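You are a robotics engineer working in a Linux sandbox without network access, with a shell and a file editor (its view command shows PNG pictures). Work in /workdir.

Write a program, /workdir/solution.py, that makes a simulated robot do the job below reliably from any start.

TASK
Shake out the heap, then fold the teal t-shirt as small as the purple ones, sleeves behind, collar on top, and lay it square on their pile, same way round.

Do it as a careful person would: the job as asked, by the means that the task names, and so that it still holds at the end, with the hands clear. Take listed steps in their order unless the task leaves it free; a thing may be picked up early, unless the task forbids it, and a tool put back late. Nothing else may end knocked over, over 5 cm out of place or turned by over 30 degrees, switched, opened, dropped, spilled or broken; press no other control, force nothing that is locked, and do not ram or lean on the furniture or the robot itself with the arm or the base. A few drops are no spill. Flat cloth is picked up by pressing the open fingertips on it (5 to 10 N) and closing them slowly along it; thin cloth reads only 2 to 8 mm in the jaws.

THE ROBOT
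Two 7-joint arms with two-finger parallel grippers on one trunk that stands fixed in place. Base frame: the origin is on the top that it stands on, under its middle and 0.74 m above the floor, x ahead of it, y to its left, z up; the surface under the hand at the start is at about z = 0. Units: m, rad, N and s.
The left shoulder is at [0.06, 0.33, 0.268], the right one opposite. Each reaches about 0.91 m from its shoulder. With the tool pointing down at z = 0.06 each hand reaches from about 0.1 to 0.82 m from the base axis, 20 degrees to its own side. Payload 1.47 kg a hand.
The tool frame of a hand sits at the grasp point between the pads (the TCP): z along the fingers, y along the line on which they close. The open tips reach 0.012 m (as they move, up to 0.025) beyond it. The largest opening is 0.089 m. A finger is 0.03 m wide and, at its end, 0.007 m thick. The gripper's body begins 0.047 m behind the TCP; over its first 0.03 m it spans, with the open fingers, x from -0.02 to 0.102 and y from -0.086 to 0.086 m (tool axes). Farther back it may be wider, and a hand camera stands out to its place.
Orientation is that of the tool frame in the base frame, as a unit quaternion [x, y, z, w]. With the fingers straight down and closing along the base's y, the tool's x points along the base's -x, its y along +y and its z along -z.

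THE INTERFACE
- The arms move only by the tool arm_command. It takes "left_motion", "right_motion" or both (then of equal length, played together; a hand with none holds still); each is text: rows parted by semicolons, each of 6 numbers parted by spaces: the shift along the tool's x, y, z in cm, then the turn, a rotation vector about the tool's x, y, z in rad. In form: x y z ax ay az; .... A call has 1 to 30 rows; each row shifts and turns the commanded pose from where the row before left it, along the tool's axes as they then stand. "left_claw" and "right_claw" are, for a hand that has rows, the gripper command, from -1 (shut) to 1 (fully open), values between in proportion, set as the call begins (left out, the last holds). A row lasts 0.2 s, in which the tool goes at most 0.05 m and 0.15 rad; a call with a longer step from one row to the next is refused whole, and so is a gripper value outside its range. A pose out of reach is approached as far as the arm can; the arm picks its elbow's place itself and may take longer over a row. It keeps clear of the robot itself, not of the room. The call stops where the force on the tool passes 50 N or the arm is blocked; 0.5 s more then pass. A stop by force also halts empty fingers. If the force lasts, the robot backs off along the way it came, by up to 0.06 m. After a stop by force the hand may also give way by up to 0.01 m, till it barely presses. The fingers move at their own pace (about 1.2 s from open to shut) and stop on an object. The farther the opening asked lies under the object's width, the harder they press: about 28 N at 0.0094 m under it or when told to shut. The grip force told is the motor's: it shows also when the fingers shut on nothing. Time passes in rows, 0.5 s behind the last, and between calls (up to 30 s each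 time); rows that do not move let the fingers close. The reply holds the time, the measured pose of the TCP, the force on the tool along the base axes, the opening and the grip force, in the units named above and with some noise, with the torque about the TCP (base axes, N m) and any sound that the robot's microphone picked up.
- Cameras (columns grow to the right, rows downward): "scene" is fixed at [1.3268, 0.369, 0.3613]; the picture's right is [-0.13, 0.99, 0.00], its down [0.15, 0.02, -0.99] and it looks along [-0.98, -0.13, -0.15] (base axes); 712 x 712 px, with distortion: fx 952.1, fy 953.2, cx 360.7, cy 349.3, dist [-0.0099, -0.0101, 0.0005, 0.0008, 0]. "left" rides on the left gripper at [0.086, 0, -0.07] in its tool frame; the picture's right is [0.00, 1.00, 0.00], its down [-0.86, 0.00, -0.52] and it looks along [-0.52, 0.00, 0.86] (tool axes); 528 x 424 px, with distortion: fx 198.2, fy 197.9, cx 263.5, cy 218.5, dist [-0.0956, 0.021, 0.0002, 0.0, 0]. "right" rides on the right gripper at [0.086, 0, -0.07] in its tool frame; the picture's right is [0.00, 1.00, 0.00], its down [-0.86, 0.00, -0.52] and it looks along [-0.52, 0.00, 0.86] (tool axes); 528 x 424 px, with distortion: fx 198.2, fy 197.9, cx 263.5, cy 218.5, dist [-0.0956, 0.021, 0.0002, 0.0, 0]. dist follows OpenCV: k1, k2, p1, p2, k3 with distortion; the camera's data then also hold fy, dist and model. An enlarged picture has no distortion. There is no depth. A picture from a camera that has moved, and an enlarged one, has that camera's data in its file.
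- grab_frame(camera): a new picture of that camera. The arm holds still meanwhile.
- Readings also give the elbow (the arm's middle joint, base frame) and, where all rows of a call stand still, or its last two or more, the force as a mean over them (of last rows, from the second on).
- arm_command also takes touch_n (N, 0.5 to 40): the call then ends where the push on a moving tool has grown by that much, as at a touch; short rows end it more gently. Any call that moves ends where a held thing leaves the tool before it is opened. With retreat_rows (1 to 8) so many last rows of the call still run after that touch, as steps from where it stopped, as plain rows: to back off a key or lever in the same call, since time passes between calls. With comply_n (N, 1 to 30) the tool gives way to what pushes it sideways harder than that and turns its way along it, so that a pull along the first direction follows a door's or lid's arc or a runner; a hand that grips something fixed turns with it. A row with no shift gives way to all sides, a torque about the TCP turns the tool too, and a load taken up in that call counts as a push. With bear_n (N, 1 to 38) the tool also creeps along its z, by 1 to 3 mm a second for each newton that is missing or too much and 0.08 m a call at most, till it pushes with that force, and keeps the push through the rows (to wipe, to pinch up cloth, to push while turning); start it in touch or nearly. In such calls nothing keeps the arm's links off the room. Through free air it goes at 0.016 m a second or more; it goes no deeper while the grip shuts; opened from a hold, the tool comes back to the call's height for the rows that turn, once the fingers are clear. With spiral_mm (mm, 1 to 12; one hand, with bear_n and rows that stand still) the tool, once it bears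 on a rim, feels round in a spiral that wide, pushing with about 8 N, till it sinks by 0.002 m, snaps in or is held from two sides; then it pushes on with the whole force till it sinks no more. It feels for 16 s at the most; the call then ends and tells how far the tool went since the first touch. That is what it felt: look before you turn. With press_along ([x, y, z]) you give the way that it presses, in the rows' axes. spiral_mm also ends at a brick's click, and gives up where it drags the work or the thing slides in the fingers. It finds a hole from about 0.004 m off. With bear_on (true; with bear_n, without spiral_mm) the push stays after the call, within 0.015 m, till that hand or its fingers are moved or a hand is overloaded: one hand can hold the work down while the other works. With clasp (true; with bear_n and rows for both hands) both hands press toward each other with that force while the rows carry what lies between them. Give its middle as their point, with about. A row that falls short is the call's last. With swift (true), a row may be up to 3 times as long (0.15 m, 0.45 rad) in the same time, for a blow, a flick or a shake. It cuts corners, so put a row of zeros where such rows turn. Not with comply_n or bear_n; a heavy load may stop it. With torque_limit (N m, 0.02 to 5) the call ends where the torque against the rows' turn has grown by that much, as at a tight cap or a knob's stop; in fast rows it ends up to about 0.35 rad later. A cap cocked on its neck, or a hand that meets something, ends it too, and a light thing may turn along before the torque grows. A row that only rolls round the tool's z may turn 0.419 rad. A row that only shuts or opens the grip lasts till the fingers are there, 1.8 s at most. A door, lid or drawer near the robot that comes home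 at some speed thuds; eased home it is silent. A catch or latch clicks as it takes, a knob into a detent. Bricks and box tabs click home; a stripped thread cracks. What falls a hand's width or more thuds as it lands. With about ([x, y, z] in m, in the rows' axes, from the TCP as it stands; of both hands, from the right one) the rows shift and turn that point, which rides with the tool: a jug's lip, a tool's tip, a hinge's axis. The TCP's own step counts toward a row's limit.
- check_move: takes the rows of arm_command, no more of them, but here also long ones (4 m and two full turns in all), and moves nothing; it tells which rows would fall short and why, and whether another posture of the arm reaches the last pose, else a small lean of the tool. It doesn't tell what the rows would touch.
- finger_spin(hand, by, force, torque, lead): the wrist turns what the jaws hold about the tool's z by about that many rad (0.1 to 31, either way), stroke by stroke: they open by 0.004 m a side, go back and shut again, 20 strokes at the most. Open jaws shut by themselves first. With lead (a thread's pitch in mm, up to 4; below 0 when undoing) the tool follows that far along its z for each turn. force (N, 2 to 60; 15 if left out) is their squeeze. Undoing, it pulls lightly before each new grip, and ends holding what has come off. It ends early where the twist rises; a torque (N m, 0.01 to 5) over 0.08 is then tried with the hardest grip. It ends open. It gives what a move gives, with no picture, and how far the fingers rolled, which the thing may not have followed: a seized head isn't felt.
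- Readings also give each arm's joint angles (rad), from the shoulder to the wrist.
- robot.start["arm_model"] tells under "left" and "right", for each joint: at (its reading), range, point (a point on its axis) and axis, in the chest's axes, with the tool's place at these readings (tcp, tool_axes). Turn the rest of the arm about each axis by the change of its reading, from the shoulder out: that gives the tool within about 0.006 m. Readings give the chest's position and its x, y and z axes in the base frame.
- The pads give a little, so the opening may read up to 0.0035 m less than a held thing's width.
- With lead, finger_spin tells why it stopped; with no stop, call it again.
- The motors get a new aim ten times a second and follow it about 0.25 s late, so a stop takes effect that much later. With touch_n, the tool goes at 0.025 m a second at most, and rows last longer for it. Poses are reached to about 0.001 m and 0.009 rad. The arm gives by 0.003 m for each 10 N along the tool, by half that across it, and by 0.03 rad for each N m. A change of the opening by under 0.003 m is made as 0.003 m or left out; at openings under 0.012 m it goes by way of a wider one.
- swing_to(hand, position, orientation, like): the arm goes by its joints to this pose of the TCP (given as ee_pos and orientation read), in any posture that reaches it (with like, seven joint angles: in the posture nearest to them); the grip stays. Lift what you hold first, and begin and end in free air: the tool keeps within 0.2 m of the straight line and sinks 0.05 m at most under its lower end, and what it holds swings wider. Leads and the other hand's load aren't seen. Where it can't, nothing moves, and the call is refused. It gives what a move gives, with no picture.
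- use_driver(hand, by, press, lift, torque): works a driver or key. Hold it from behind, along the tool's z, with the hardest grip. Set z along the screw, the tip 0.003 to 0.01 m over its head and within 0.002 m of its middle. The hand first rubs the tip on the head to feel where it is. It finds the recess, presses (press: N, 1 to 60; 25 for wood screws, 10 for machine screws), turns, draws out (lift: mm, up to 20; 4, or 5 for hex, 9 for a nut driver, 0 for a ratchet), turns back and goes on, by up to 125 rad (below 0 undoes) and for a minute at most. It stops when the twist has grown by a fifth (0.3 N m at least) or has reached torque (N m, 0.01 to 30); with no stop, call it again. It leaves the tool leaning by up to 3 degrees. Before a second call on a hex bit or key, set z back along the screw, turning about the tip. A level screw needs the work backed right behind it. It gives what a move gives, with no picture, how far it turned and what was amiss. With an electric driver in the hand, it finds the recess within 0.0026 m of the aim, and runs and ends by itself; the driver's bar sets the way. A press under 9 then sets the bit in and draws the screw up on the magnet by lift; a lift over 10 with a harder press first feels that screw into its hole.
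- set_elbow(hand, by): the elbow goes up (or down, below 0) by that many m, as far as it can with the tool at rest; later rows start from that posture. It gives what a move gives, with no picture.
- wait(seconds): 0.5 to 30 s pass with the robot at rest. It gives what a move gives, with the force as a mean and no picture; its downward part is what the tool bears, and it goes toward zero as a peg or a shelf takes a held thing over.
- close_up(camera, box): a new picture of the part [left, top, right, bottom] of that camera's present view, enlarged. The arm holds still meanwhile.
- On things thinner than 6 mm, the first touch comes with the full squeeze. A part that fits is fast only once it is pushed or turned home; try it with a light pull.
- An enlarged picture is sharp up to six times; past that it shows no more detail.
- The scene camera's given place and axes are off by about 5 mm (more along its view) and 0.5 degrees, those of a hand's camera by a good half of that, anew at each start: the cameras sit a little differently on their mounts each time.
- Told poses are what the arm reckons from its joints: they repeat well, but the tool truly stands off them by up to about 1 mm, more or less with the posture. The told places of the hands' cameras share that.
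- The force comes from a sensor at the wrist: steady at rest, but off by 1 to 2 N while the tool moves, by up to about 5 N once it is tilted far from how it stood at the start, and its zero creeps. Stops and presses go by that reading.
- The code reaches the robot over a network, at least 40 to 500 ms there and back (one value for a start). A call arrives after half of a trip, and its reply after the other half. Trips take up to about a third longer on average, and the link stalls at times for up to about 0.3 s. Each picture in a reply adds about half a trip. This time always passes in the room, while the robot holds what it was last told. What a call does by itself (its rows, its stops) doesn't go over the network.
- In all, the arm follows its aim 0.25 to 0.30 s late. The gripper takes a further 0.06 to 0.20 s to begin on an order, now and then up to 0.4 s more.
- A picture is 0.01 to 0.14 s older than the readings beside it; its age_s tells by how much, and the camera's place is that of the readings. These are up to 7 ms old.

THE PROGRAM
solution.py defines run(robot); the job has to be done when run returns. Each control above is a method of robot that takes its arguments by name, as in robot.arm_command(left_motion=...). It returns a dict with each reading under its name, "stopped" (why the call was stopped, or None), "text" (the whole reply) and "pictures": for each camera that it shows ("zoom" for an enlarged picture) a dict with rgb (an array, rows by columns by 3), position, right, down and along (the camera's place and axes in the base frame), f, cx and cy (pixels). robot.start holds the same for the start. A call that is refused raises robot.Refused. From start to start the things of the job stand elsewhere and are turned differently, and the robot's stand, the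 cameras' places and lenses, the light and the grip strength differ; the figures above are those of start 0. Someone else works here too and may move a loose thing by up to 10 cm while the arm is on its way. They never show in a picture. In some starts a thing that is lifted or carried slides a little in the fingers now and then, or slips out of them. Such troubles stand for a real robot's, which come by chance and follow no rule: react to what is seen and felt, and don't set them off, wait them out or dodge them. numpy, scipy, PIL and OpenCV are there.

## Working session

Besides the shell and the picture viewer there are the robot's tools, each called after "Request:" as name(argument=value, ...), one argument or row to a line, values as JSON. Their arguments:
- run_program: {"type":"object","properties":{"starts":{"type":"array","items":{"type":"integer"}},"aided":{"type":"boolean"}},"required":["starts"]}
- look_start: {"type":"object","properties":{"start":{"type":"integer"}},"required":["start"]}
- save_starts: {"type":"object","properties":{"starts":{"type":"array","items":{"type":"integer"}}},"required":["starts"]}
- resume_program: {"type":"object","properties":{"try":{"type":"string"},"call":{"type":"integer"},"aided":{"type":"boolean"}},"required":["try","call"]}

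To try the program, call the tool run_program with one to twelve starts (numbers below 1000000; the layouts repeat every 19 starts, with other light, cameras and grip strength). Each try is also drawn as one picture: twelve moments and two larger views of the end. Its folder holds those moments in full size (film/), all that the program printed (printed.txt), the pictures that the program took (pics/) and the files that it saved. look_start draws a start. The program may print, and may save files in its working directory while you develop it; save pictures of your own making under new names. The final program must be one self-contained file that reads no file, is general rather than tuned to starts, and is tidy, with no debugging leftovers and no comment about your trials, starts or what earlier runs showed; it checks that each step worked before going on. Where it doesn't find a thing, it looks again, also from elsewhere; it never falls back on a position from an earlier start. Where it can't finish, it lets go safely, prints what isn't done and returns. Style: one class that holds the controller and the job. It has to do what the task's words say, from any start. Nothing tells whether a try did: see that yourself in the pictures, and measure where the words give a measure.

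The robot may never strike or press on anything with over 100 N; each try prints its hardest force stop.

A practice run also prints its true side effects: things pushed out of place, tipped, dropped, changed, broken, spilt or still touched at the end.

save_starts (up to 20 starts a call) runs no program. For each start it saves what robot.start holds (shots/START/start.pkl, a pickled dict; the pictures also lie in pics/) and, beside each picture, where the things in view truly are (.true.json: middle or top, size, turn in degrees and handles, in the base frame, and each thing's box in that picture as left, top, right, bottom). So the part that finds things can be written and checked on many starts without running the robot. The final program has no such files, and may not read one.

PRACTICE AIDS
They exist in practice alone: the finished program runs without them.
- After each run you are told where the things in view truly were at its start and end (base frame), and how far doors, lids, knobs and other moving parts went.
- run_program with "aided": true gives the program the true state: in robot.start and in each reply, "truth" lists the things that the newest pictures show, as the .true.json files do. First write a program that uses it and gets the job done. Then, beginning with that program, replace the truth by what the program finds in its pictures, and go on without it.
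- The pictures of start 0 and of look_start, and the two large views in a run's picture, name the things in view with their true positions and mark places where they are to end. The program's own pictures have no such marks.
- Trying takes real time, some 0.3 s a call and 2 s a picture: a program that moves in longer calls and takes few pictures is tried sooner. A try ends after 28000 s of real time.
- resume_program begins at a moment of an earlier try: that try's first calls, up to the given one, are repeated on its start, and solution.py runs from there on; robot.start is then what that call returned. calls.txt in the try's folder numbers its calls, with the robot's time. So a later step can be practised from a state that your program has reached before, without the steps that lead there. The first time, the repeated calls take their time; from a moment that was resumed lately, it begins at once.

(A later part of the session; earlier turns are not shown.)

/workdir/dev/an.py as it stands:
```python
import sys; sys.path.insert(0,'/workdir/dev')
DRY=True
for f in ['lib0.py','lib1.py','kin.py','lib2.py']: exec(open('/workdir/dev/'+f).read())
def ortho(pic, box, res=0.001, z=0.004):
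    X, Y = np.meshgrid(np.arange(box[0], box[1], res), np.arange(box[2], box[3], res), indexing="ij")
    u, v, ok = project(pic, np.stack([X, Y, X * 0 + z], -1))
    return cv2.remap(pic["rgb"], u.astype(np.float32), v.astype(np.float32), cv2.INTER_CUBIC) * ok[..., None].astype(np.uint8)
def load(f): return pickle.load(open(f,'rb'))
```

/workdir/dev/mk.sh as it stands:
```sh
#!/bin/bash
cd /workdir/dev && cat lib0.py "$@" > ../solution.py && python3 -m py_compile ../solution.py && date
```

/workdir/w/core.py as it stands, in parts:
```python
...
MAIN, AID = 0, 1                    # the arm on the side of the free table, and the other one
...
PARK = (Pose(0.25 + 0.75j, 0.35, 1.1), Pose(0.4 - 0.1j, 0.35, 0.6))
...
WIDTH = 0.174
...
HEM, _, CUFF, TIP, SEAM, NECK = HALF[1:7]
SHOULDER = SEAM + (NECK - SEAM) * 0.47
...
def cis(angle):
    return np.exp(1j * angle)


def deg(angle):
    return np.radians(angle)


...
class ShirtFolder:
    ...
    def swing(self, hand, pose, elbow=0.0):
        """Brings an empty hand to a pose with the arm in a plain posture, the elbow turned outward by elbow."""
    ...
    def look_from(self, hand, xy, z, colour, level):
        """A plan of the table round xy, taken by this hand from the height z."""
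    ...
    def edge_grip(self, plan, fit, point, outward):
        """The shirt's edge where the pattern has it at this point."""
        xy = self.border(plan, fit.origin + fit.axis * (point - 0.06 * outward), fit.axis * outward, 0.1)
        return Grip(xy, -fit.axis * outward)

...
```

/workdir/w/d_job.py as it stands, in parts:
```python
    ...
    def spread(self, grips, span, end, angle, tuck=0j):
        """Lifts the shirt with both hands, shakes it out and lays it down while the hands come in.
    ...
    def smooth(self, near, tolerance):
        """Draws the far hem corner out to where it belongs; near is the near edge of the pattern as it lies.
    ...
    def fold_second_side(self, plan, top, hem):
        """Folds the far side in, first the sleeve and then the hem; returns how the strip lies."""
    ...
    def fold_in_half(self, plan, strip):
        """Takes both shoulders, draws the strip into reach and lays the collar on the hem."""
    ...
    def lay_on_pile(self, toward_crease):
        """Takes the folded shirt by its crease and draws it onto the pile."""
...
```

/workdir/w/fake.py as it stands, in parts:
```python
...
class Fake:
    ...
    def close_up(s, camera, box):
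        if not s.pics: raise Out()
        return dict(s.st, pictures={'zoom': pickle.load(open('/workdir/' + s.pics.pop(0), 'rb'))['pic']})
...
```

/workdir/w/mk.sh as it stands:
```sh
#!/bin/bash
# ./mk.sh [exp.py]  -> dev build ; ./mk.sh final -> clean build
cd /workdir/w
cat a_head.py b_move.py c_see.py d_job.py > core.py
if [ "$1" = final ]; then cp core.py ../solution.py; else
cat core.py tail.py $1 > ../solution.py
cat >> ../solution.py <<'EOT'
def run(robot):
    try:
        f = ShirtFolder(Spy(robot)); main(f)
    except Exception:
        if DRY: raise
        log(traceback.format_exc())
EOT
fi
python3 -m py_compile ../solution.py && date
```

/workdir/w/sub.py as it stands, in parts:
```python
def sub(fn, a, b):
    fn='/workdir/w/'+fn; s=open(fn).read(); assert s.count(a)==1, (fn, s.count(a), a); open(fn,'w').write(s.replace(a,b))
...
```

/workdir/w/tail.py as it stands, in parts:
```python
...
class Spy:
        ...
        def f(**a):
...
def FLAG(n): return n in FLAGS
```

```bash
cd /workdir; cat w/c_see.py
```

```text
    # ---------------------------------------------------------------- seeing

    @staticmethod
    def is_teal(rgb):
        r, g, b = np.moveaxis(cv2.GaussianBlur(rgb, (0, 0), 0.8) + 4.0, -1, 0)
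        return (g > 1.25 * r) & (b > 1.15 * r) & (b < 1.3 * g) & (g > 20)

    def plan(self, picture, colour, z):
        """Redraws a picture on the level z and finds the largest thing of a colour."""
        i, j = np.indices(CELLS, np.float32)
        ray = np.stack([CORNER.real + CELL * i, self.side * (CORNER.imag + CELL * j), np.full(CELLS, z)], -1)
        x, y, depth = ((ray - picture["position"]) @ np.array([picture[k] for k in ("right", "down", "along")]).T).T
        x, y = (x / np.maximum(depth, 1e-3)).T, (y / np.maximum(depth, 1e-3)).T
        square = x * x + y * y
        k1, k2 = picture["dist"][:2] if picture.get("dist") is not None else (0, 0)
        bend = 1 + square * (k1 + square * k2)
        u = picture["cx"] + picture["f"] * x * bend
        v = picture["cy"] + picture.get("fy", picture["f"]) * y * bend
        rows, columns = picture["rgb"].shape[:2]
        seen = (square < 5) & (u >= 0) & (u <= columns - 1) & (v >= 0) & (v <= rows - 1)
        u, v = (np.where(seen, w, -9).astype(np.float32) for w in (u, v))
        rgb = cv2.remap(picture["rgb"], u, v, cv2.INTER_LINEAR)
        mask = cv2.morphologyEx(colour(rgb).astype(np.uint8), cv2.MORPH_OPEN, np.ones((3, 3)))
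        count, labels, stats, _ = cv2.connectedComponentsWithStats(
            cv2.morphologyEx(mask, cv2.MORPH_CLOSE, np.ones((7, 7))))
        mask = binary_fill_holes(labels == 1 + np.argmax(stats[1:, 4])) if count > 1 else mask > 0
        return Plan(rgb, mask, seen, CORNER + CELL * (np.argwhere(mask) @ [1, 1j]))

    @staticmethod
    def draw(polygons, corner, cell, shape):
        """The mask that these polygons cover."""
        image = np.zeros(shape, np.uint8)
        for polygon in polygons:
            z = (polygon - corner) / cell * 16
            cv2.fillPoly(image, [np.rint(np.c_[z.imag, z.real]).astype(np.int32)], 1, shift=4)
        return image > 0

    @staticmethod
    def layers(fit):
        """The outlines of the part before the crease and of the part turned over."""
        beyond = along(OUTLINE - MIDDLE, fit.normal) - fit.offset
        over = np.maximum(beyond, 0)
        parts = [OUTLINE - over * fit.normal, OUTLINE - (beyond + over) * fit.normal]
        return [fit.origin + fit.axis * part for part in parts[:1 + (over.max() > 0)]]

    def refine(self, plan, fit):
        """Shifts and turns the pattern, and its crease, till it covers the shirt best."""
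        low = np.maximum(np.argwhere(plan.mask).min(0) - 30, 0)
        high = np.argwhere(plan.mask).max(0) + 30
        mask = plan.mask[low[0]:high[0], low[1]:high[1]]
        corner, middle = CORNER + CELL * complex(*low), fit.origin + fit.axis * MIDDLE

        def varied(step):
            x, y, turn, swivel, shift = step
            axis = fit.axis * cis(0.06 * turn)
            return Fit(middle + 0.012 * complex(x, y) - axis * MIDDLE, axis, fit.normal * cis(0.06 * swivel),
                       fit.offset + 0.012 * shift, 0)

        def miss(step):
            drawn = self.draw(self.layers(varied(step)), corner, CELL, mask.shape)
            return np.count_nonzero(drawn ^ mask) / np.count_nonzero(drawn | mask)

        best = minimize(miss, np.zeros(5), method="Nelder-Mead",
                        options=dict(initial_simplex=np.eye(6, 5, -1), xatol=0.05, fatol=1e-3, maxfev=200))
        return varied(best.x)._replace(score=1 - best.fun)

    def fit_outline(self, plan, fit, outline):
        """Shifts and turns the pattern till most of these points of it lie on the shirt's edge."""
        mask = plan.mask.astype(np.uint8)
        distance = CELL * sum(cv2.distanceTransform(m, cv2.DIST_L2, 5) for m in (mask, 1 - mask)) - CELL / 2
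        centre = outline.mean()

        def varied(step):
            axis = fit.axis * cis(0.05 * step[2])
            return fit._replace(origin=fit.origin + (fit.axis - axis) * centre + 0.01 * complex(*step[:2]), axis=axis)

        def misses(step):
            cells = (varied(step).origin + varied(step).axis * outline - CORNER) / CELL
            miss = map_coordinates(distance, [cells.real, cells.imag], order=1, mode="nearest")
            return np.where((CORNER + CELL * cells).real > self.edge, np.minimum(miss, 0.01), miss)

        best = np.zeros(3)
        for scale in (0.03, 0.012, 0.005):
            best = minimize(lambda step: np.log1p((misses(step) / scale) ** 2).sum(), best, method="Nelder-Mead",
                            options=dict(initial_simplex=best + np.eye(4, 3, -1), xatol=0.02, fatol=0.01)).x
        return varied(best)._replace(score=np.mean(misses(best) < 0.012))

    def fit_creased(self, plan):
        """Where the pattern, folded once along a long side of the shirt's outline, covers it best."""
        cell, corner, shape = 0.008, -0.52 - 0.32j, (70, 80)
        grid = corner + cell * (np.moveaxis(np.indices(shape), 0, -1) @ [1, 1j])
        if self.creases is None:
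            fits, masks = [], []
            for normal in cis(deg(np.arange(0, 360, 6))):
                for offset in np.arange(0, along(OUTLINE - MIDDLE, normal).max(), 0.02):
                    fit = Fit(-offset - MIDDLE / normal, 1 / normal, normal, offset, 0)
                    centre = grid[self.draw(self.layers(fit), corner, cell, shape)].mean()
                    fits.append(fit._replace(origin=fit.origin - 1j * centre.imag))
                    masks.append(self.draw(self.layers(fits[-1]), corner, cell, shape).ravel())
            self.creases = fits, np.array(masks, np.float32)
        fits, masks = self.creases
        hull = cv2.convexHull(np.c_[plan.points.real, plan.points.imag].astype(np.float32))
        hull = cv2.approxPolyDP(hull, 0.015, True)[:, 0] @ [1, 1j]
        centre, found = plan.points.mean(), []
        for a, b in zip(hull, np.roll(hull, 1)):
            if abs(b - a) < 0.12:
                continue
            outward = unit(b - a) * 1j * np.sign(along(a - centre, (b - a) * 1j))
            foot = centre + outward * (along(a - centre, outward) - 0.006)
            mask = self.lookup(plan.mask, foot + outward * grid).ravel().astype(np.float32)
            both = masks @ mask
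            scores = both / (masks.sum(1) + mask.sum() - both)
            for k in np.argsort(-scores)[:2]:
                found.append(fits[k]._replace(origin=foot + outward * fits[k].origin, axis=outward * fits[k].axis,
                                              score=scores[k]))
        found = [self.refine(plan, fit) for fit in sorted(found, key=lambda f: -f.score)[:3]]
        return max(found, key=lambda f: f.score, default=Fit(centre, 1))

    @staticmethod
    def lookup(image, points):
        """The cells of a plan at these points."""
        z = (np.asarray(points) - CORNER) / CELL
        return image[np.clip(np.rint(z.real), 0, CELLS[0] - 1).astype(int),
                     np.clip(np.rint(z.imag), 0, CELLS[1] - 1).astype(int)]

    def shows_print(self, plan):
        """Whether the picture printed on the shirt's front is in view."""
        inner = cv2.erode(plan.mask.astype(np.uint8), np.ones((9, 9))) > 0
        red = plan.rgb[..., 0].astype(float)
        return np.count_nonzero(inner & ~self.is_teal(plan.rgb) & (red > 1.5 * np.median(red[plan.mask])))

    @staticmethod
    def is_purple(rgb):
        r, g, b = np.moveaxis(cv2.GaussianBlur(rgb, (0, 0), 0.8) + 4.0, -1, 0)
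        return (r > 1.15 * g) & (b > 1.15 * g) & (b > 0.8 * r)

    def look_from(self, hand, xy, z, colour, level):
        """A plan of the table round xy, taken by this hand from the height z."""
        heading = self.heading(hand, xy)
        self.swing(hand, Pose(xy, z, heading, deg(12) * cis(heading)), 0.3 * (hand == MAIN))
        if self.read(hand, "width") < 0.08:
            self.play({hand: [self.pose(hand)]}, MAX_OPENING)
        picture = self.robot.close_up(camera=self.name(hand), box=[70, 0, 460, 313])["pictures"]["zoom"]
        return self.plan(picture, colour, level)

    def look(self):
        """A plan of the shirt, with the helping arm out of the way."""
        if abs(self.pose(AID).xy - PARK[AID].xy) > 0.02:
            self.swing(AID, PARK[AID])
        plan = self.look_from(MAIN, 0.32 + 0.5j, 0.45, self.is_teal, 0.006)
        if len(plan.points) < 2000:
            raise RuntimeError("the shirt is not in view")
        return plan

    @staticmethod
    def rectangle(points):
        """The middle, the long axis, the length and the width of the least rectangle round these points."""
        middle, size, angle = cv2.minAreaRect(np.c_[points.real, points.imag].astype(np.float32))
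        return complex(*middle), cis(deg(angle + 90 * (size[1] > size[0]))), max(size), min(size)

    def find_pile(self):
        """The middle of the pile and the way from its collar to its crease, where the print is."""
        xy = 0.33 + 0.03j
        for _ in range(2):
            plan = self.look_from(AID, xy, 0.34, self.is_purple, PILE_Z)
            xy, before = plan.points.mean(), xy
            if abs(xy - before) < 0.06:
                break
        middle, axis, *_ = self.rectangle(plan.points)
        inner = np.add.outer(np.linspace(-0.085, 0.085, 40), 1j * np.linspace(-0.07, 0.07, 30))
        printed = ~self.lookup(self.is_purple(plan.rgb), middle + axis * inner)
        return middle, axis * np.sign(inner[printed].real.sum())

    def corner(self, plan, guess, outward, within=0.05):
        """The shirt's outermost point near a guess, or None."""
        points = plan.points[plan.points.real < self.edge - 0.005]
        near = points[abs(points - guess) < within]
        if not len(near):
            return None
        out = along(near, outward)
        tip = near[out > out.max() - 0.003].mean()
        return Grip(tip, unit(points[abs(points - tip) < 0.04].mean() - tip))

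    def far_end(self, plan, origin):
        """The corner that lies farthest from origin."""
        end = plan.points[np.argmax(abs(plan.points - origin))]
        return self.corner(plan, end, unit(end - origin), 0.1)

    @staticmethod
    def covered(fit, point):
        """Whether the crease puts another part of the shirt over or under this point of it."""
        beyond = along(point - MIDDLE, fit.normal) - fit.offset
        image = point - 2 * beyond * fit.normal
        outline = np.c_[PATTERN.real, PATTERN.imag].astype(np.float32)
        return abs(beyond) > 0.045 and cv2.pointPolygonTest(outline, (image.real, image.imag), True) > -0.01

    def free_corner(self, plan, fit, point):
        """Where a hem corner or sleeve tip lies, or None if other cloth lies over or under it."""
        outward = unit(on_side(-1 + 1j if point.real < MIDDLE else 0.25 + 1j, np.sign(point.imag)))
        beyond = along(point - MIDDLE, fit.normal) - fit.offset
        if self.covered(fit, point):
            return None
        if abs(beyond) <= 0.045:
            outward = unit(outward - along(outward, fit.normal) * fit.normal)
        elif beyond > 0:
            outward -= 2 * along(outward, fit.normal) * fit.normal
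        return self.corner(plan, fit.origin + fit.axis * (point - 2 * max(beyond, 0) * fit.normal), fit.axis * outward)

    def border(self, plan, start, outward, within=0.3):
        """The shirt's last point on the way outward from start."""
        way = start + outward * np.arange(0, within, CELL / 2)
        covered = way[self.lookup(plan.mask, way)]
        return covered[-1] if len(covered) else start

    def edge_grip(self, plan, fit, point, outward):
        """The shirt's edge where the pattern has it at this point."""
        xy = self.border(plan, fit.origin + fit.axis * (point - 0.06 * outward), fit.axis * outward, 0.1)
        return Grip(xy, -fit.axis * outward)
```

```bash
cd /workdir; cat w/d_job.py; cat w/tail.py; cat w/x1.py; cat w/x3.py
```

```text
    # ---------------------------------------------------------------- opening the heap

    def trail(self, hand):
        """Lifts the shirt that one hand holds, shakes it and trails it over the table, so that it lies at length."""
        way = (((0.4 + 0.62j, 0.56, 40), (0.38 + 0.78j, 0.52, 50), (0.37 + 0.57j, 0.22, 30), (0.36 + 0.39j, 0.08, 10),
                (0.35 + 0.3j, 0.04, 0)),
               ((0.42 + 0.3j, 0.56, 50), (0.36 + 0.42j, 0.4, 60), (0.35 + 0.3j, 0.08, 60)))[hand]
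        top, *down = ({hand: Pose(xy, z, deg(yaw))} for xy, z, yaw in way)
        start = self.pose(hand)
        self.move({hand: start._replace(z=np.clip(start.z + 0.12, 0.15, 0.5))}, top, pace=0.075)
        self.shake()
        self.move(*down, pace=0.06)
        self.last, self.dragged_to = "drag", self.pose(hand).xy
        self.release({hand: -0.025j})

    def drag(self, grip):
        self.pinch({MAIN: (self.pinch_pose(MAIN, *grip), grip.inward)})
        self.trail(MAIN)

    def spread(self, grips, span, end, angle, tuck=0j):
        """Lifts the shirt with both hands, shakes it out and lays it down while the hands come in.

        The helping hand ends at end, with the main hand span away in the direction angle.
        """
        up = np.pi / 2
        line = up + wrap(np.angle(grips[MAIN].xy - grips[AID].xy) - up)
        twist = {h: 0.6 * wrap(line + np.pi * (h == MAIN) - np.angle(grip.inward)) for h, grip in grips.items()}
        spin = {h: (line - angle - twist[h]) / 2 - deg(30) * (h == AID) for h in grips}
        self.pinch({h: (self.pinch_pose(h, *grip, spin[h]), grip.inward) for h, grip in grips.items()})
        start = {h: self.pose(h) for h in grips}
        gap = abs(start[MAIN].xy - start[AID].xy)

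        def both(xy, z, direction, width=span):
            places = {AID: xy, MAIN: xy + width * cis(direction)}
            yaws = {h: start[h].yaw + twist[h] + direction - line for h in places}
            yaws[AID] = np.clip(yaws[AID], deg(-70), deg(105))
            yaws[MAIN] = np.clip(yaws[MAIN], deg(-95), deg(165))
            return {h: Pose(places[h], z, yaws[h], self.shy(h, places[h])) for h in places}

        hang = 0.48 + 0.3j - 0.5j * span
        self.move({h: Pose(pose.xy + 0.04 * (pose.xy.real < 0.4), 0.12, pose.yaw) for h, pose in start.items()},
                  both((start[AID].xy + hang) / 2 + 0.05, 0.3, (line + up) / 2, min(gap, span)),
                  both(hang, 0.52, up), pace=0.075)
        self.shake()
        far = 0.645 + 0.25j
        self.move(both(0.64 + 0.22j, 0.38, up), both(far, 0.11, up), pace=0.075)
        bend = end + 0.26 * cis(angle - up)
        self.move(*(both((1 - k) ** 2 * far + 2 * k * (1 - k) * bend + k * k * end, 0.036 + 0.074 * (1 - k) ** 3,
                         up + (angle - up) * min(k / 0.75, 1)) for k in (0.25, 0.5, 0.75, 1)))
        if tuck:
            self.arc(self.pose(MAIN).xy + tuck)
        self.release({AID: -0.02 * cis(angle), MAIN: 0.025 * unit(tuck or cis(angle))})

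    @staticmethod
    def shy(hand, xy):
        """The lean that keeps a low hand's wrist away from the main arm's shoulder."""
        to_base = BASE[MAIN] - xy
        return unit(to_base) * np.clip(((0.33, 0.25)[hand] - abs(to_base)) / WRIST, 0, 0.5)

    def can_take(self, aid, main):
        """Whether the two hands can pinch these places together."""
        return (aid is not None and main is not None
                and abs(aid.xy - BASE[AID]) < FAR and abs(aid.xy - BASE[MAIN]) > 0.2
                and max(aid.xy.real, main.xy.real) < self.edge - 0.012
                and abs(main.xy - BASE[MAIN]) > 0.26 and abs(main.xy - aid.xy) > 0.2
                and main.xy.imag > aid.xy.imag - 0.12)

    def spread_by_side(self, plan, fit, side):
        """Spreads the shirt by a sleeve and the hem corner below it, if both lie free."""
        tip, corner = (self.free_corner(plan, fit, on_side(point, side)) for point in (TIP, HEM))
        if tip is None or self.covered(fit, on_side(HEM, side)):
            return False
        for height in (0.02, 0.045, 0.07):
            point = on_side(HEM + height, side)
            flat = along(point - MIDDLE, fit.normal) < fit.offset - 0.045
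            hem = self.edge_grip(plan, fit, point, 1j * side) if flat else corner
            if self.can_take(tip, hem):
                self.last = "side"
                self.spread({AID: tip, MAIN: hem}, abs(TIP - HEM - height) - 0.005, 0.17 + 0.255j, deg(112))
                return True
        return False

    def spread_by_ends(self, near, far, span, kind):
        """Spreads the shirt by two opposite corners, if the hands can take them."""
        if not self.can_take(near, far):
            return False
        self.last = kind
        self.spread({AID: near, MAIN: far}, span, 0.3 + 0.3j, deg(117))
        return True

    def open_further(self):
        """One step from a heap toward a shirt that lies open; tells whether it is there."""
        plan = self.look()
        last, self.last = self.last, None
        if last == "drag":
            far = self.far_end(plan, self.dragged_to)
            near = self.far_end(plan, far.xy)
            length = abs(far.xy - near.xy)
            if length < 0.4 or not self.spread_by_ends(near, far, min(length - 0.01, 0.48), "ends"):
                self.drag(far)
            return False
        fit = self.fit_creased(plan)
        if last and fit.score > 0.85:
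            if any(self.spread_by_side(plan, fit, side) for side in (1, -1)):
                return True
            tips = [self.free_corner(plan, fit, on_side(TIP, side)) for side in (1, -1)]
            if last != "sleeves" and any(self.spread_by_ends(*tips[::k], 0.46, "sleeves") for k in (1, -1)):
                return False
            tips = [tip for tip in tips if tip and abs(tip.xy - BASE[MAIN]) > 0.27]
            if tips:
                self.drag(min(tips, key=lambda tip: tip.xy.imag))
                return False
        clear = plan._replace(points=plan.points[abs(plan.points - BASE[MAIN]) > 0.27])
        self.drag(self.far_end(clear, plan.points.mean()))
        return False

    # ---------------------------------------------------------------- folding

    def smooth(self, near, tolerance):
        """Draws the far hem corner out to where it belongs; near is the near edge of the pattern as it lies.

        Returns a plan, and how the pattern lies round the collar and round that corner.
        """
        for _ in range(4):
            plan = self.look()
            axis = cis(deg(-57))
            top = Fit(plan.points.mean() - axis * (MIDDLE + 0.6 * (HEM + 1j * near)), axis)
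            top = self.fit_outline(plan, top, FAR_TOP)
            foot = self.corner(plan, top.origin + top.axis * 1j * near, top.axis * cis(deg(225)), 0.15)
            if top.score < 0.75 or foot is None:
                break
            axis = unit((top.origin + top.axis * np.conj(NECK) - foot.xy) / (np.conj(NECK) - 1j * near))
            place, outward = foot.xy + axis * (HEM - 1j * near), axis * cis(deg(135))
            grip = self.corner(plan, place, outward, 0.15)
            if grip is None:
                break
            hem = self.fit_outline(plan, Fit(grip.xy - axis * HEM, axis), FAR_FOOT)
            if abs(grip.xy - place) < tolerance and hem.score > 0.8:
                return plan, top, hem
            self.pinch({MAIN: (self.pinch_pose(MAIN, *grip), grip.inward)})
            start = self.pose(MAIN)
            end = start._replace(xy=place - 0.01 * outward, z=0.036, yaw=start.yaw + np.angle(-outward / grip.inward))
            self.move({MAIN: start._replace(z=0.06)}, {MAIN: end._replace(z=0.06)}, {MAIN: end}, pace=0.03)
            self.release({MAIN: 0.02 * outward})
        raise RuntimeError("the shirt does not lie flat")

    def near_edge(self, plan, fit, height):
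        """Where the shirt's near edge is, across the pattern, at this height over the hem."""
        return along(self.border(plan, fit.origin + fit.axis * height, -1j * fit.axis) - fit.origin, 1j * fit.axis)

    def fold_first_side(self):
        """Lifts the shirt by the line of a side fold, so that this side hangs down behind it.

        The shirt comes down turned over, with the fold toward the robot; this is repeated till it lies on its face.
        """
        plan, top, hem = self.smooth(-HEM.imag, 0.06)
        face_up = self.shows_print(plan) > 150
        for _ in range(5):
            grips = {AID: self.edge_grip(plan, top, SHOULDER, 1), MAIN: self.edge_grip(plan, hem, HEM + 0.02, 1j)}
            if not self.can_take(grips[AID], grips[MAIN]):
                break
            if face_up:
                self.spread(grips, 0.36, 0.32 + 0.315j, deg(131), 0.1 * cis(deg(38)))
            else:
                self.spread(grips, 0.36, 0.26 + 0.28j, deg(118))
            face_up = not face_up
            plan, top, hem = self.smooth(-WIDTH / 2, 0.06 if face_up else 0.02)
            near = self.near_edge(plan, top, 0.36), self.near_edge(plan, hem, 0.05)
            if not face_up and max(abs(y + WIDTH / 2) for y in near) < 0.025:
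                return plan, top, hem
        raise RuntimeError("the first side is not folded straight")

    def arc(self, end, twist=0.0):
        """Carries the held edge over to end, low enough not to pull on the cloth that stays."""
        start = self.pose(MAIN)
        turns = np.linspace(0, np.pi, 9)[1:]
        self.move(*({MAIN: Pose(start.xy + k * (end - start.xy), start.z + k * (0.036 - start.z) + rise,
                                start.yaw + k * twist)} for k, rise in
                    zip((1 - np.cos(turns)) / 2, (0.4 * abs(end - start.xy) + 0.01) * np.sin(turns))))

    def fold_second_side(self, plan, top, hem):
        """Folds the far side in, first the sleeve and then the hem; returns how the strip lies."""
        near = self.near_edge(plan, top, 0.36), self.near_edge(plan, hem, 0.05)
        foot = hem.origin + hem.axis * 1j * near[1]
        axis = unit(top.origin + top.axis * complex(0.36, near[0]) - foot)
        strip = Fit(foot + 0.5j * WIDTH * axis, axis)
        cuff = np.linspace(TIP, CUFF, 11)[2:-1]
        cuff = cuff[min(np.count_nonzero((top.origin + top.axis * cuff).real > self.edge - 0.015), len(cuff) - 1)]
        for fit, point, outward in ((top, cuff, -1j * unit(CUFF - TIP)), (hem, HEM + 0.02, 1j)):
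            grip = self.edge_grip(plan, fit, point, outward)
            self.pinch({MAIN: (self.pinch_pose(MAIN, *grip, deg(-20)), grip.inward)})
            held = (fit.origin + fit.axis * (point - outward * PINCH / 2) - strip.origin) / axis
            self.arc(strip.origin + axis * (np.conj(held) + 1j * (WIDTH + 0.004)), np.angle(-np.conj(outward) / outward))
            self.release({MAIN: 0.025 * axis * np.conj(outward)})
            plan = self.look()
        strip = self.fit_outline(plan, strip, OUTLINE.real + 1j * np.clip(OUTLINE.imag, -WIDTH / 2, WIDTH / 2))
        if strip.score < 0.7:
            raise RuntimeError("the sides are not folded in")
        return plan, strip

    def take_end(self, plan, middle, axis, half):
        """Pinches the end of the folded shirt that axis points to, with both hands side by side.

        Returns the point of the middle line between the hands, and a maker of poses that carry this point.
        """
        spots = {}
        for h, side in ((AID, -1), (MAIN, 1)):
            xy = self.border(plan, middle + 1j * side * half * axis, axis) - 0.004 * axis
            yaw = self.heading(h, xy) + wrap(np.angle(1j * axis) - self.heading(h, xy))
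            lean = deg(APART[h]) * 1j * axis
            radial = self.within_reach(h, Pose(xy, TOUCH_Z, yaw, lean)).lean - lean
            spots[h] = Pose(xy, TOUCH_Z, yaw, lean + 1.3 * abs(radial) * 1j * axis), -axis
        self.pinch(spots, 0.044, 0.5)
        start = {h: self.pose(h) for h in spots}
        here = middle + axis * np.mean([along(pose.xy - middle, axis) for pose in start.values()])

        def both(xy, z, direction=axis, lean=0.0):
            places = {h: xy + (pose.xy - here) * direction / axis for h, pose in start.items()}
            return {h: Pose(place, z, min(start[h].yaw + np.angle(direction / axis), self.heading(h, place) + deg(160)),
                            direction * (lean + deg(APART[h]) * 1j)) for h, place in places.items()}

        return here, both

    def fold_in_half(self, plan, strip):
        """Takes both shoulders, draws the strip into reach and lays the collar on the hem."""
        axis = strip.axis
        here, both = self.take_end(plan, strip.origin + axis * 0.3, axis, 0.075)
        length = along(here - strip.origin, axis)
        pull = (self.edge - 0.015 - (strip.origin + axis * (MIDDLE + 0.5j * WIDTH)).real) / axis.real
        hem, end = here + (pull - length) * axis, NECK.real + 0.005 - length
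        self.move(both(here + 0.02 * axis, 0.07), both(here + (pull - 0.02) * axis, 0.11))
        way = (((0.3, 0.11), (0.2, 0.1), (0.12, 0.085), (end + 0.015, 0.065), (end, 0.045)) if FLAG("low") else
               ((0.29, 0.18), (0.19, 0.19), (0.11, 0.15), (end + 0.02, 0.09), (end, 0.045)))
        self.move(*(both(hem + forward * axis, z) for forward, z in way))
        self.release({h: -0.03 * axis for h in (AID, MAIN)})

    def lay_on_pile(self, toward_crease):
        """Takes the folded shirt by its crease and draws it onto the pile."""
        pile, way = self.find_pile()
        plan = self.look()
        middle, axis, *_ = self.rectangle(plan.points)
        axis = toward_crease * cis(wrap(np.angle(axis / toward_crease), np.pi / 2))
        here, both = self.take_end(plan, middle, axis, 0.07)
        self.move(both(here - 0.02 * axis, 0.1), both(here - 0.08 * axis, 0.22),
                  both(here - 0.1 * axis, 0.33), both(pile + 0.02 * way, 0.33, way))
        self.move(both(pile - 0.1 * way, 0.32, way), both(pile - 0.1 * way, 0.26, way))
        self.move(*(both(pile + forward * way, PILE_Z + z, way, lean) for forward, z, lean in
                    ((-0.04, 0.17, 0), (0.02, 0.115, -0.15), (0.07, 0.07, -0.3), (0.105, 0.04, -0.4))))
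        self.release({h: 0.025 * way for h in (AID, MAIN)})

    # ---------------------------------------------------------------- the job

    def recover(self):
        """Frees both hands; cloth that hangs from one of them is first laid down on the table."""
        hanging = [h for h in sorted(self.holding) if self.read(h, "width") > EMPTY and self.pose(h).z > 0.05]
        self.holding, self.last = set(hanging[:1]), None
        for hand in {AID, MAIN} - self.holding:
            with suppress(RuntimeError, self.robot.Refused):
                self.release({hand: 0j})
                if hanging:
                    self.swing(hand, PARK[hand])
        for hand in hanging[:1]:
            try:
                self.trail(hand)
            except (RuntimeError, self.robot.Refused):
                with suppress(RuntimeError, self.robot.Refused):
                    self.release({hand: 0j})

    def step(self):
        """Does the next thing that the shirt needs; tells whether the job is done."""
        if not self.open_further():
            return False
        plan, strip = self.fold_second_side(*self.fold_first_side())
        self.fold_in_half(plan, strip)
        self.lay_on_pile(strip.axis)
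        return True

    def run(self):
        for _ in range(MAX_STEPS):
            try:
                if self.step():
                    break
            except (RuntimeError, self.robot.Refused):
                self.recover()
        self.swing(MAIN, PARK[MAIN])
        self.find_pile()


def run(robot):
    ShirtFolder(robot).run()


# ======================= dev tail
import pickle, time, traceback, builtins, os
np.set_printoptions(precision=3, suppress=True, linewidth=170)
DRY = globals().get("DRY", False)
_log = None if DRY else open("log.txt", "a")
def log(*a): builtins.print(*a, file=_log, flush=True)
def fmt(x):
    if isinstance(x, Plan): return "plan"
    if isinstance(x, Grip): return "G(%s in%.0f)" % (fmt(x.xy), np.degrees(np.angle(x.inward)))
    if isinstance(x, Fit): return "Fit(O=%s th=%.0f n=%.0f off=%.3f sc=%.3f)" % (fmt(x.origin), np.degrees(np.angle(x.axis)), np.degrees(np.angle(x.normal)), x.offset, x.score)
    if isinstance(x, Pose): return "(%.3f,%.3f,%.3f y%.0f l%.0f@%.0f)" % (x.xy.real, x.xy.imag, x.z, np.degrees(x.yaw), np.degrees(abs(x.lean)), np.degrees(np.angle(x.lean)))
    if isinstance(x, complex): return "(%.3f,%.3f)" % (x.real, x.imag)
    if isinstance(x, float): return "%.3f" % x
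    if isinstance(x, dict): return "{" + " ".join("%s:%s" % (k, fmt(v)) for k, v in x.items()) + "}"
    if isinstance(x, (list, tuple)): return "[" + " ".join(fmt(v) for v in x) + "]"
    if isinstance(x, np.ndarray) and x.size > 8: return "arr%s" % (x.shape,)
    return str(x)
class Spy:
    def __init__(s, robot): s.r = robot; s.start = robot.start; s.Refused = robot.Refused; s.n = 0; s.t0 = time.time(); s.last = robot.start; s.k = 0
    def __getattr__(s, name):
        def f(**a):
            try: r = getattr(s.r, name)(**a)
            except s.Refused as e: log("  REFUSED", name, str(e)[:300]); raise
            s.n += 1
            if "left_ee_pos" in r: s.last = r
            hs = [h for h in ("left", "right") if h + "_motion" in a or a.get("hand") == h]
            for h in hs:
                log("  #%d t=%.1f/%.0f %s %s p=%s F=%s w=%.4f e=%s q=%s" % (s.n, r["time"], time.time() - s.t0, name[:3], h[0], np.array(r[h + "_ee_pos"]), np.round(r[h + "_contact_force"], 1), r[h + "_width"], np.round(r[h + "_elbow"], 2), np.round(r[h + "_joint angles"], 1)))
            if r.get("stopped"): log("  STOPPED", r["stopped"])
            if name in ("close_up", "grab_frame"):
                pic = next(iter(r["pictures"].values())); s.k += 1
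                if not DRY: pickle.dump(dict(pic=pic, truth=r.get("truth"), n=s.n, cam=a["camera"], read={k: v for k, v in s.last.items() if k not in ("pictures", "text")}), open("v_%02d.pkl" % s.k, "wb"))
                t = [o for o in r.get("truth") or [] if "teal" in o["name"]]
                log("  #%d PIC v_%02d %s" % (s.n, s.k, a["camera"]), {k: t[0][k] for k in ("own_corners", "neck", "top_z", "lies_open")} if t else "")
            return r
        return f
def trace(name, ret=False):
    f = getattr(ShirtFolder, name)
    def g(self, *a, **k):
        if not ret: log(">", name, fmt(list(a)), fmt(k) if k else "")
        try: r = f(self, *a, **k)
        except (RuntimeError, self.robot.Refused) as e: log("! %s failed: %s" % (name, str(e)[:200])); raise
        if ret: log("=", name, fmt(r))
        return r
    setattr(ShirtFolder, name, g)
for _n in "smooth drag trail spread fold_first_side fold_second_side fold_in_half lay_on_pile recover pinch".split():
    if hasattr(ShirtFolder, _n): trace(_n)
for _n in "fit_creased fit_outline find_pile near_edge shows_print".split(): trace(_n, True)
def main(f): f.run()

FLAGS = set()
def FLAG(n): return n in FLAGS
def main(f):
    k = int(f.robot.start["left_ee_pos"][0] * 1e4 + f.robot.start["pictures"]["scene"]["position"][1] * 1e4)
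    if k % 2: FLAGS.add("air")
    if k // 2 % 2: FLAGS.add("low")
    log("FLAGS", FLAGS)
    f.run()
def main(f):
    plan, top, hem = f.smooth(-HEM.imag, 0.06)
    grips = {AID: f.edge_grip(plan, top, SHOULDER, 1), MAIN: f.edge_grip(plan, hem, HEM + 0.02, 1j)}
    f.spread(grips, 0.36, 0.32 + 0.315j, deg(131), 0.1 * cis(deg(38)))
    plan, top, hem = f.smooth(-WIDTH / 2, 0.02)
    f.fold_second_side(plan, top, hem)
```

```bash
cd /workdir; ls runs; ls runs/020_start11; cat dev/om.py; cat w/lg.sh; tail -50 runs/020_start11/calls.txt | cut -c1-150
```

```text
002_start0
003_start0
003_start2
003_start6
003_start9
004_start0
004_start1
004_start10
004_start2
004_start3
004_start5
004_start6
004_start9
005_start0
005_start1
005_start11
005_start12
005_start3
005_start5
006_start3
007_start3
008_start3
009_start3
010_start3
011_start3
012_start0
013_start3
014_start0
015_start0
016_start0
016_start1
016_start2
016_start3
016_start4
016_start5
016_start6
016_start8
017_start0
017_start1
017_start10
017_start11
017_start12
017_start2
017_start3
017_start4
017_start5
017_start6
017_start8
017_start9
018_start0
018_start1
018_start10
018_start11
018_start12
018_start2
018_start3
018_start4
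018_start5
018_start6
018_start8
018_start9
019_start0
019_start1
019_start10
019_start11
019_start13
019_start2
019_start3
019_start4
019_start5
019_start6
019_start8
019_start9
020_start11
calls.txt
film
film.png
log.txt
pics
printed.txt
solution.py
v_01.pkl
v_02.pkl
v_03.pkl
v_04.pkl
v_05.pkl
exec(open('/workdir/dev/an.py').read())
import argparse
from mont import mont
a=argparse.ArgumentParser(); a.add_argument('f',nargs='+'); a.add_argument('-c',type=int,default=3); a.add_argument('-w',type=int,default=560); a.add_argument('-b',type=float,nargs=4,default=[0.0,0.6,0.2,0.8]); a.add_argument('-z',type=float,default=0.006)
a=a.parse_args(); ims=[]
for f in a.f:
    d=load(f); res=(a.b[3]-a.b[2])/a.w; im=ortho(d['pic'],a.b,res,a.z); m=teal(im)>0
    g=np.median(im[m][:,1]) if m.any() else 100
    o=np.clip((im[:,:,::-1].astype(float)*130/g-110)*1.5+110,0,255).astype(np.uint8).copy()
    for x in np.arange(np.ceil(a.b[0]*10)/10,a.b[1],0.1):
        for y in np.arange(np.ceil(a.b[2]*10)/10,a.b[3],0.1): cv2.drawMarker(o,(int((y-a.b[2])/res),int((x-a.b[0])/res)),(255,255,255),cv2.MARKER_CROSS,5)
    cv2.putText(o,f.replace('runs/','').replace('start','s').replace('.pkl',''),(3,13),0,0.45,(0,255,255),1); ims.append(o)
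mont(ims,'/workdir/tmp/a.jpg',a.c,ims[0].shape[1],ims[0].shape[0])
#!/bin/bash
# compact summary of a run's logs: lg.sh RUN [starts...]
r=$1; shift; ds=""; if [ $# = 0 ]; then ds=$(ls -d runs/${r}_start* | sort -V); else for k in "$@"; do ds="$ds runs/${r}_start$k"; done; fi
for d in $ds; do echo -n "=== ${d#runs/}: "; python3 - $d/log.txt <<'P'
import sys,re
o=[];ex=9;t=0;rt=0
for l in open(sys.argv[1]):
    m=re.search(r' t=([\d.]+)/(\d+).* e=\[ *(-?[\d.]+)',l)
    if m: t=m[1]; rt=m[2]; ex=min(ex,float(m[3])); continue
    m=re.match(r'  #(\d+) PIC v_(\d+)',l)
    if m: o.append('| v%s#%s'%(m[2],m[1])); continue
    m=re.match(r'= fit_(creased|outline) .*th=(\S+) .*sc=(\S+?)\)',l)
    if m:
        if m[1]=='outline' or float(m[3])>0.8: o.append('%s(%s %.2f)'%(m[1][0],m[2],float(m[3])))
        continue
    m=re.match(r'= (shows_print|near_edge) (\S+)',l)
    if m: o.append({'s':'p','n':'n'}[m[1][0]]+m[2][:6]); continue
    m=re.match(r'> (\w+)',l)
    if m:
        n={'spread_by_side':'side?','spread_by_shoulder':'sh?','spread':'SPREAD','drag':'DRAG','pinch':'','trail':'','smooth':'sm'}.get(m[1],m[1].upper())
        if n: o.append(n)
        continue
    if l.startswith('!'):
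        x='!'+l.split(':',1)[1].strip()[:70]
        if x not in o[-1:]: o.append(x)
    elif l.startswith(('FLAGS','*')) or 'Error' in l: o.append(l.strip()[:150])
    elif 'REFUSED' in l: o.append('REF')
print('t=%s/%s elbow %.2f'%(t,rt,ex),' '.join(o))
P
done
75 157.5 s arm_command
76 159.2 s arm_command
77 160.4 s arm_command
78 162.1 s arm_command
79 164.2 s arm_command
80 165.2 s arm_command
81 166.7 s arm_command
82 168.0 s arm_command
83 169.7 s arm_command
84 172.5 s arm_command
85 174.1 s arm_command
86 176.5 s arm_command
87 180.4 s arm_command
88 183.2 s arm_command
89 184.5 s arm_command
90 185.9 s arm_command
91 187.9 s swing_to
92 190.1 s swing_to
93 192.0 s arm_command
94 192.1 s close_up
95 194.4 s swing_to
96 195.9 s arm_command
97 197.2 s arm_command
98 198.9 s arm_command
99 200.6 s arm_command
100 202.0 s arm_command
101 203.3 s arm_command
102 205.7 s swing_to
103 207.5 s arm_command
104 207.7 s close_up
105 209.9 s swing_to
106 211.4 s arm_command
107 212.7 s arm_command
108 214.4 s arm_command
109 217.4 s arm_command
110 218.8 s arm_command
111 220.0 s arm_command
112 223.4 s swing_to
113 225.3 s arm_command
114 225.4 s close_up
115 228.5 s swing_to
116 230.0 s arm_command
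117 231.2 s arm_command
118 232.9 s arm_command
119 236.0 s arm_command
120 237.3 s arm_command
121 238.6 s arm_command
122 240.6 s swing_to
123 242.2 s arm_command
124 242.4 s close_up
```

View /workdir/start0/pics/000_scene.png

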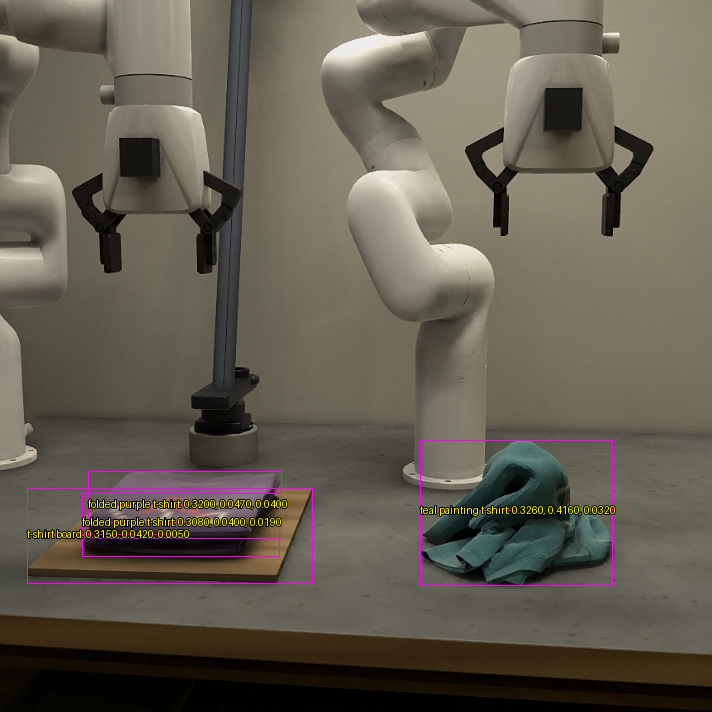

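```bash
cd /workdir; python3 dev/om.py runs/020_start11/v_0*.pkl -c 3 -w 520 -b 0.02 0.62 0.2 0.82; cat runs/020_start11/log.txt | cut -c1-220 | grep -v '^  #[0-9]* t=' ; cat w/x2.py
```

```text
> smooth [-0.158 0.060] 
  #2 PIC v_01 left {'own_corners': [[0.29, 0.712, 0.002], [0.034, 0.529, 0.012], [0.14, 0.228, 0.005], [0.563, 0.479, 0.009]], 'neck': [0.393, 0.276, 0.002], 'top_z': 0.021, 'lies_open': 0.98}
= fit_outline Fit(O=(0.204,0.647) th=-63 n=0 off=1.000 sc=0.976)
= fit_outline Fit(O=(0.168,0.618) th=-52 n=0 off=1.000 sc=1.000)
> spread [{1:G((0.481,0.352) in117) 0:G((0.304,0.698) in-142)} 0.360 (0.320,0.315) 2.286 (0.079,0.062)] 
> pinch [{1:[(0.481,0.352,0.033 y30 l42@30) (-0.460,0.888)] 0:[(0.304,0.698,0.033 y-52 l0@0) (-0.791,-0.612)]}] 
> smooth [-0.087 0.020] 
  #25 PIC v_02 left {'own_corners': [[0.183, 0.666, 0.017], [0.325, 0.744, 0.003], [0.58, 0.507, -0.017], [0.377, 0.413, 0.007]], 'neck': [0.415, 0.315, 0.002], 'top_z': 0.026, 'lies_open': 0.75}
= fit_outline Fit(O=(0.230,0.686) th=-64 n=0 off=1.000 sc=0.976)
= fit_outline Fit(O=(0.200,0.659) th=-55 n=0 off=1.000 sc=1.000)
> pinch [{0:[(0.328,0.749,0.033 y-8 l0@0) (-0.139,-0.990)]}] 
  #35 PIC v_03 left {'own_corners': [[0.197, 0.668, 0.019], [0.341, 0.74, 0.002], [0.58, 0.507, -0.018], [0.377, 0.413, 0.007]], 'neck': [0.415, 0.315, 0.002], 'top_z': 0.026, 'lies_open': 0.76}
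= fit_outline Fit(O=(0.231,0.687) th=-64 n=0 off=1.000 sc=0.976)
= fit_outline Fit(O=(0.213,0.674) th=-60 n=0 off=1.000 sc=1.000)
> fold_second_side [plan Fit(O=(0.231,0.687) th=-64 n=0 off=1.000 sc=0.976) Fit(O=(0.213,0.674) th=-60 n=0 off=1.000 sc=1.000)] 
= near_edge -0.103
= near_edge -0.085
> pinch [{0:[(0.527,0.553,0.033 y-34 l0@0) (-0.558,-0.830)]}] 
  #45 PIC v_04 left {'own_corners': [[0.196, 0.665, 0.02], [0.343, 0.719, 0.014], [0.291, 0.357, 0.018], [0.374, 0.413, 0.005]], 'neck': [0.416, 0.319, 0.002], 'top_z': 0.045, 'lies_open': 0.51}
> pinch [{0:[(0.340,0.725,0.033 y120 l0@0) (-0.862,-0.507)]}] 
  #55 PIC v_05 left {'own_corners': [[0.199, 0.665, 0.02], [0.243, 0.666, 0.017], [0.291, 0.358, 0.019], [0.374, 0.413, 0.005]], 'neck': [0.416, 0.319, 0.002], 'top_z': 0.045, 'lies_open': 0.49}
= fit_outline Fit(O=(0.219,0.680) th=-66 n=0 off=1.000 sc=0.883)
IDS = {952.1: 16, 931.8: 1, 829.4: 3, 807.6: 4, 917.6: 7, 833.5: 8, 773.3: 9, 753.6: 12, 826.0: 13, 725.1: 17, 760.0: 18}
def main(f):
    FLAGS.update(os.environ.get("FL","").split())
    fit = Fit(0.185+0.645j,cis(deg(-51)),1,1,1)
    plan, fit = f.fold_far_side(f.look(), fit)
    f.fold_in_half(plan, fit)
    f.lay_on_pile(fit.axis)
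```

View /workdir/tmp/a.jpg

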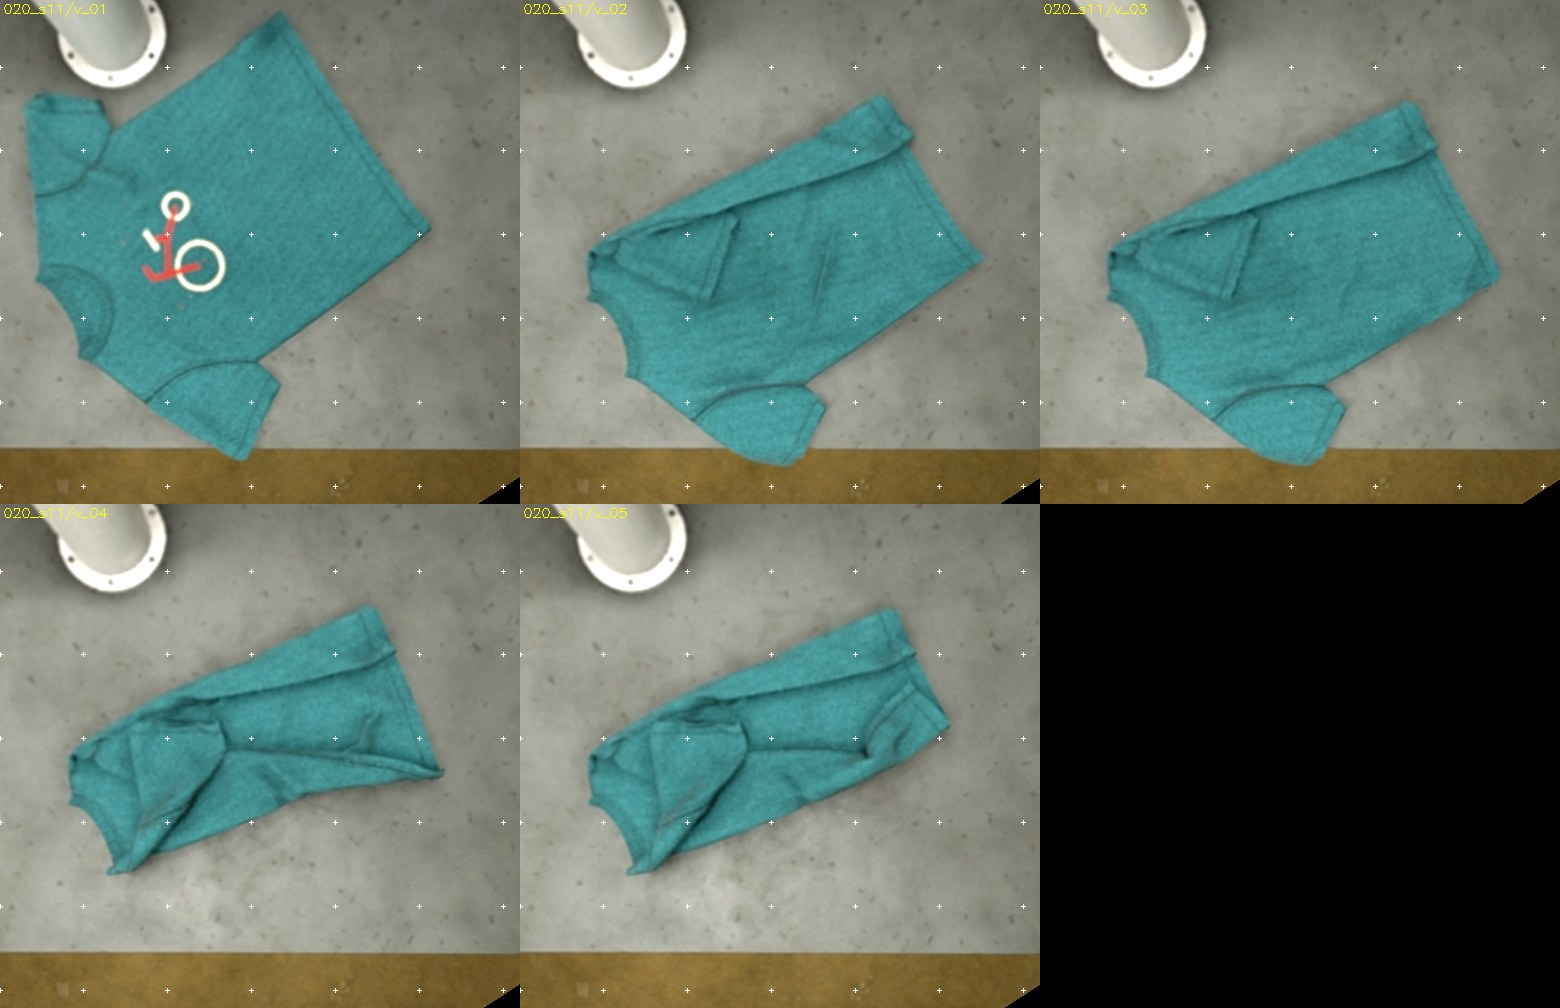

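```bash
cd /workdir/w; cat sub.py; python3 - <<'P'
from sub import *
sub('d_job.py','0.32 + 0.315j, deg(131), 0.1 * cis(deg(38))','0.32 + 0.315j, deg(140), 0.1 * cis(deg(44))')
sub('d_job.py','1j * (WIDTH + 0.004))','1j * (WIDTH + 0.026))')
sub('d_job.py','''        way = (((0.3, 0.11), (0.2, 0.1), (0.12, 0.085), (end + 0.015, 0.065), (end, 0.045)) if FLAG("low") else
               ((0.29, 0.18), (0.19, 0.19), (0.11, 0.15), (end + 0.02, 0.09), (end, 0.045)))
''','''        way = (0.29, 0.18), (0.19, 0.19), (0.11, 0.15), (end + 0.02, 0.09), (end, 0.045)
''')
P
cat > x3.py <<'P'
def main(f):
    plan, top, hem = f.smooth(-HEM.imag, 0.06)
    grips = {AID: f.edge_grip(plan, top, SHOULDER, 1), MAIN: f.edge_grip(plan, hem, HEM + 0.02, 1j)}
    f.spread(grips, 0.36, 0.32 + 0.315j, deg(140), 0.1 * cis(deg(44)))
    plan, top, hem = f.smooth(-WIDTH / 2, 0.02)
    plan, strip = f.fold_second_side(plan, top, hem)
    f.fold_in_half(plan, strip)
    f.lay_on_pile(strip.axis)
    f.swing(MAIN, PARK[MAIN])
    f.look_from(AID, 0.33+0.03j, 0.34, f.is_teal, 0.07)
    f.robot.close_up(camera="scene", box=[0, 380, 360, 640])
P
./mk.sh x3.py; cat ../shots/11/*.true.json | head -c 3000
```

```text
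def sub(fn, a, b):
    fn='/workdir/w/'+fn; s=open(fn).read(); assert s.count(a)==1, (fn, s.count(a), a); open(fn,'w').write(s.replace(a,b))
def between(fn, a, b, new):
    fn='/workdir/w/'+fn; s=open(fn).read(); i=s.index(a); j=s.index(b,i+1) if b else len(s); open(fn,'w').write(s[:i]+new+s[j:])
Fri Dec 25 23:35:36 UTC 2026cat: '../shots/11/*.true.json': No such file or directory
```

Request:
resume_program(
  try="019_start11",
  call=69,
  aided=true,
)

```text
start 11: the program ran to its end; ended at 326 s after 100 calls; force stops 0; side effects: none; picture: runs/021_start11/film.png
truly, at the start (base frame, m): teal painting t-shirt middle [0.329, 0.399, 0.032], its own corners (two of the hem, then the upper outer ends) [[0.314, 0.361, 0.001], [0.312, 0.413, 0.001], [0.32, 0.515, 0.003], [0.391, 0.36, 0.001]], the middle of its top edge [0.326, 0.434, 0.05], 19% lying open; folded purple t-shirt middle [0.329, 0.006, 0.04], turned 97.0 degrees; folded purple t-shirt middle [0.317, -0.003, 0.019], turned 94.0 degrees; t-shirt board middle [0.324, 0.001, 0.005], turned 95.0 degrees
truly, at the end (base frame, m): teal painting t-shirt middle [0.347, 0.013, 0.058], its own corners (two of the hem, then the upper outer ends) [[0.229, -0.07, 0.064], [0.208, 0.071, 0.064], [0.319, 0.031, 0.056], [0.314, 0.01, 0.057]], the middle of its top edge [0.257, 0.013, 0.056], 32% lying open; folded purple t-shirt middle [0.324, 0.032, 0.04], turned 101.0 degrees; folded purple t-shirt middle [0.313, 0.02, 0.019], turned 98.0 degrees; t-shirt board middle [0.32, 0.026, 0.005], turned 99.0 degrees; yellow duster middle [0.132, 0.924, 0.02], its own corners [[0.075, 0.893, 0.001], [0.036, 0.97, 0.001], [0.128, 0.898, 0.047], [0.19, 0.85, 0.001]], 21% lying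 open
```

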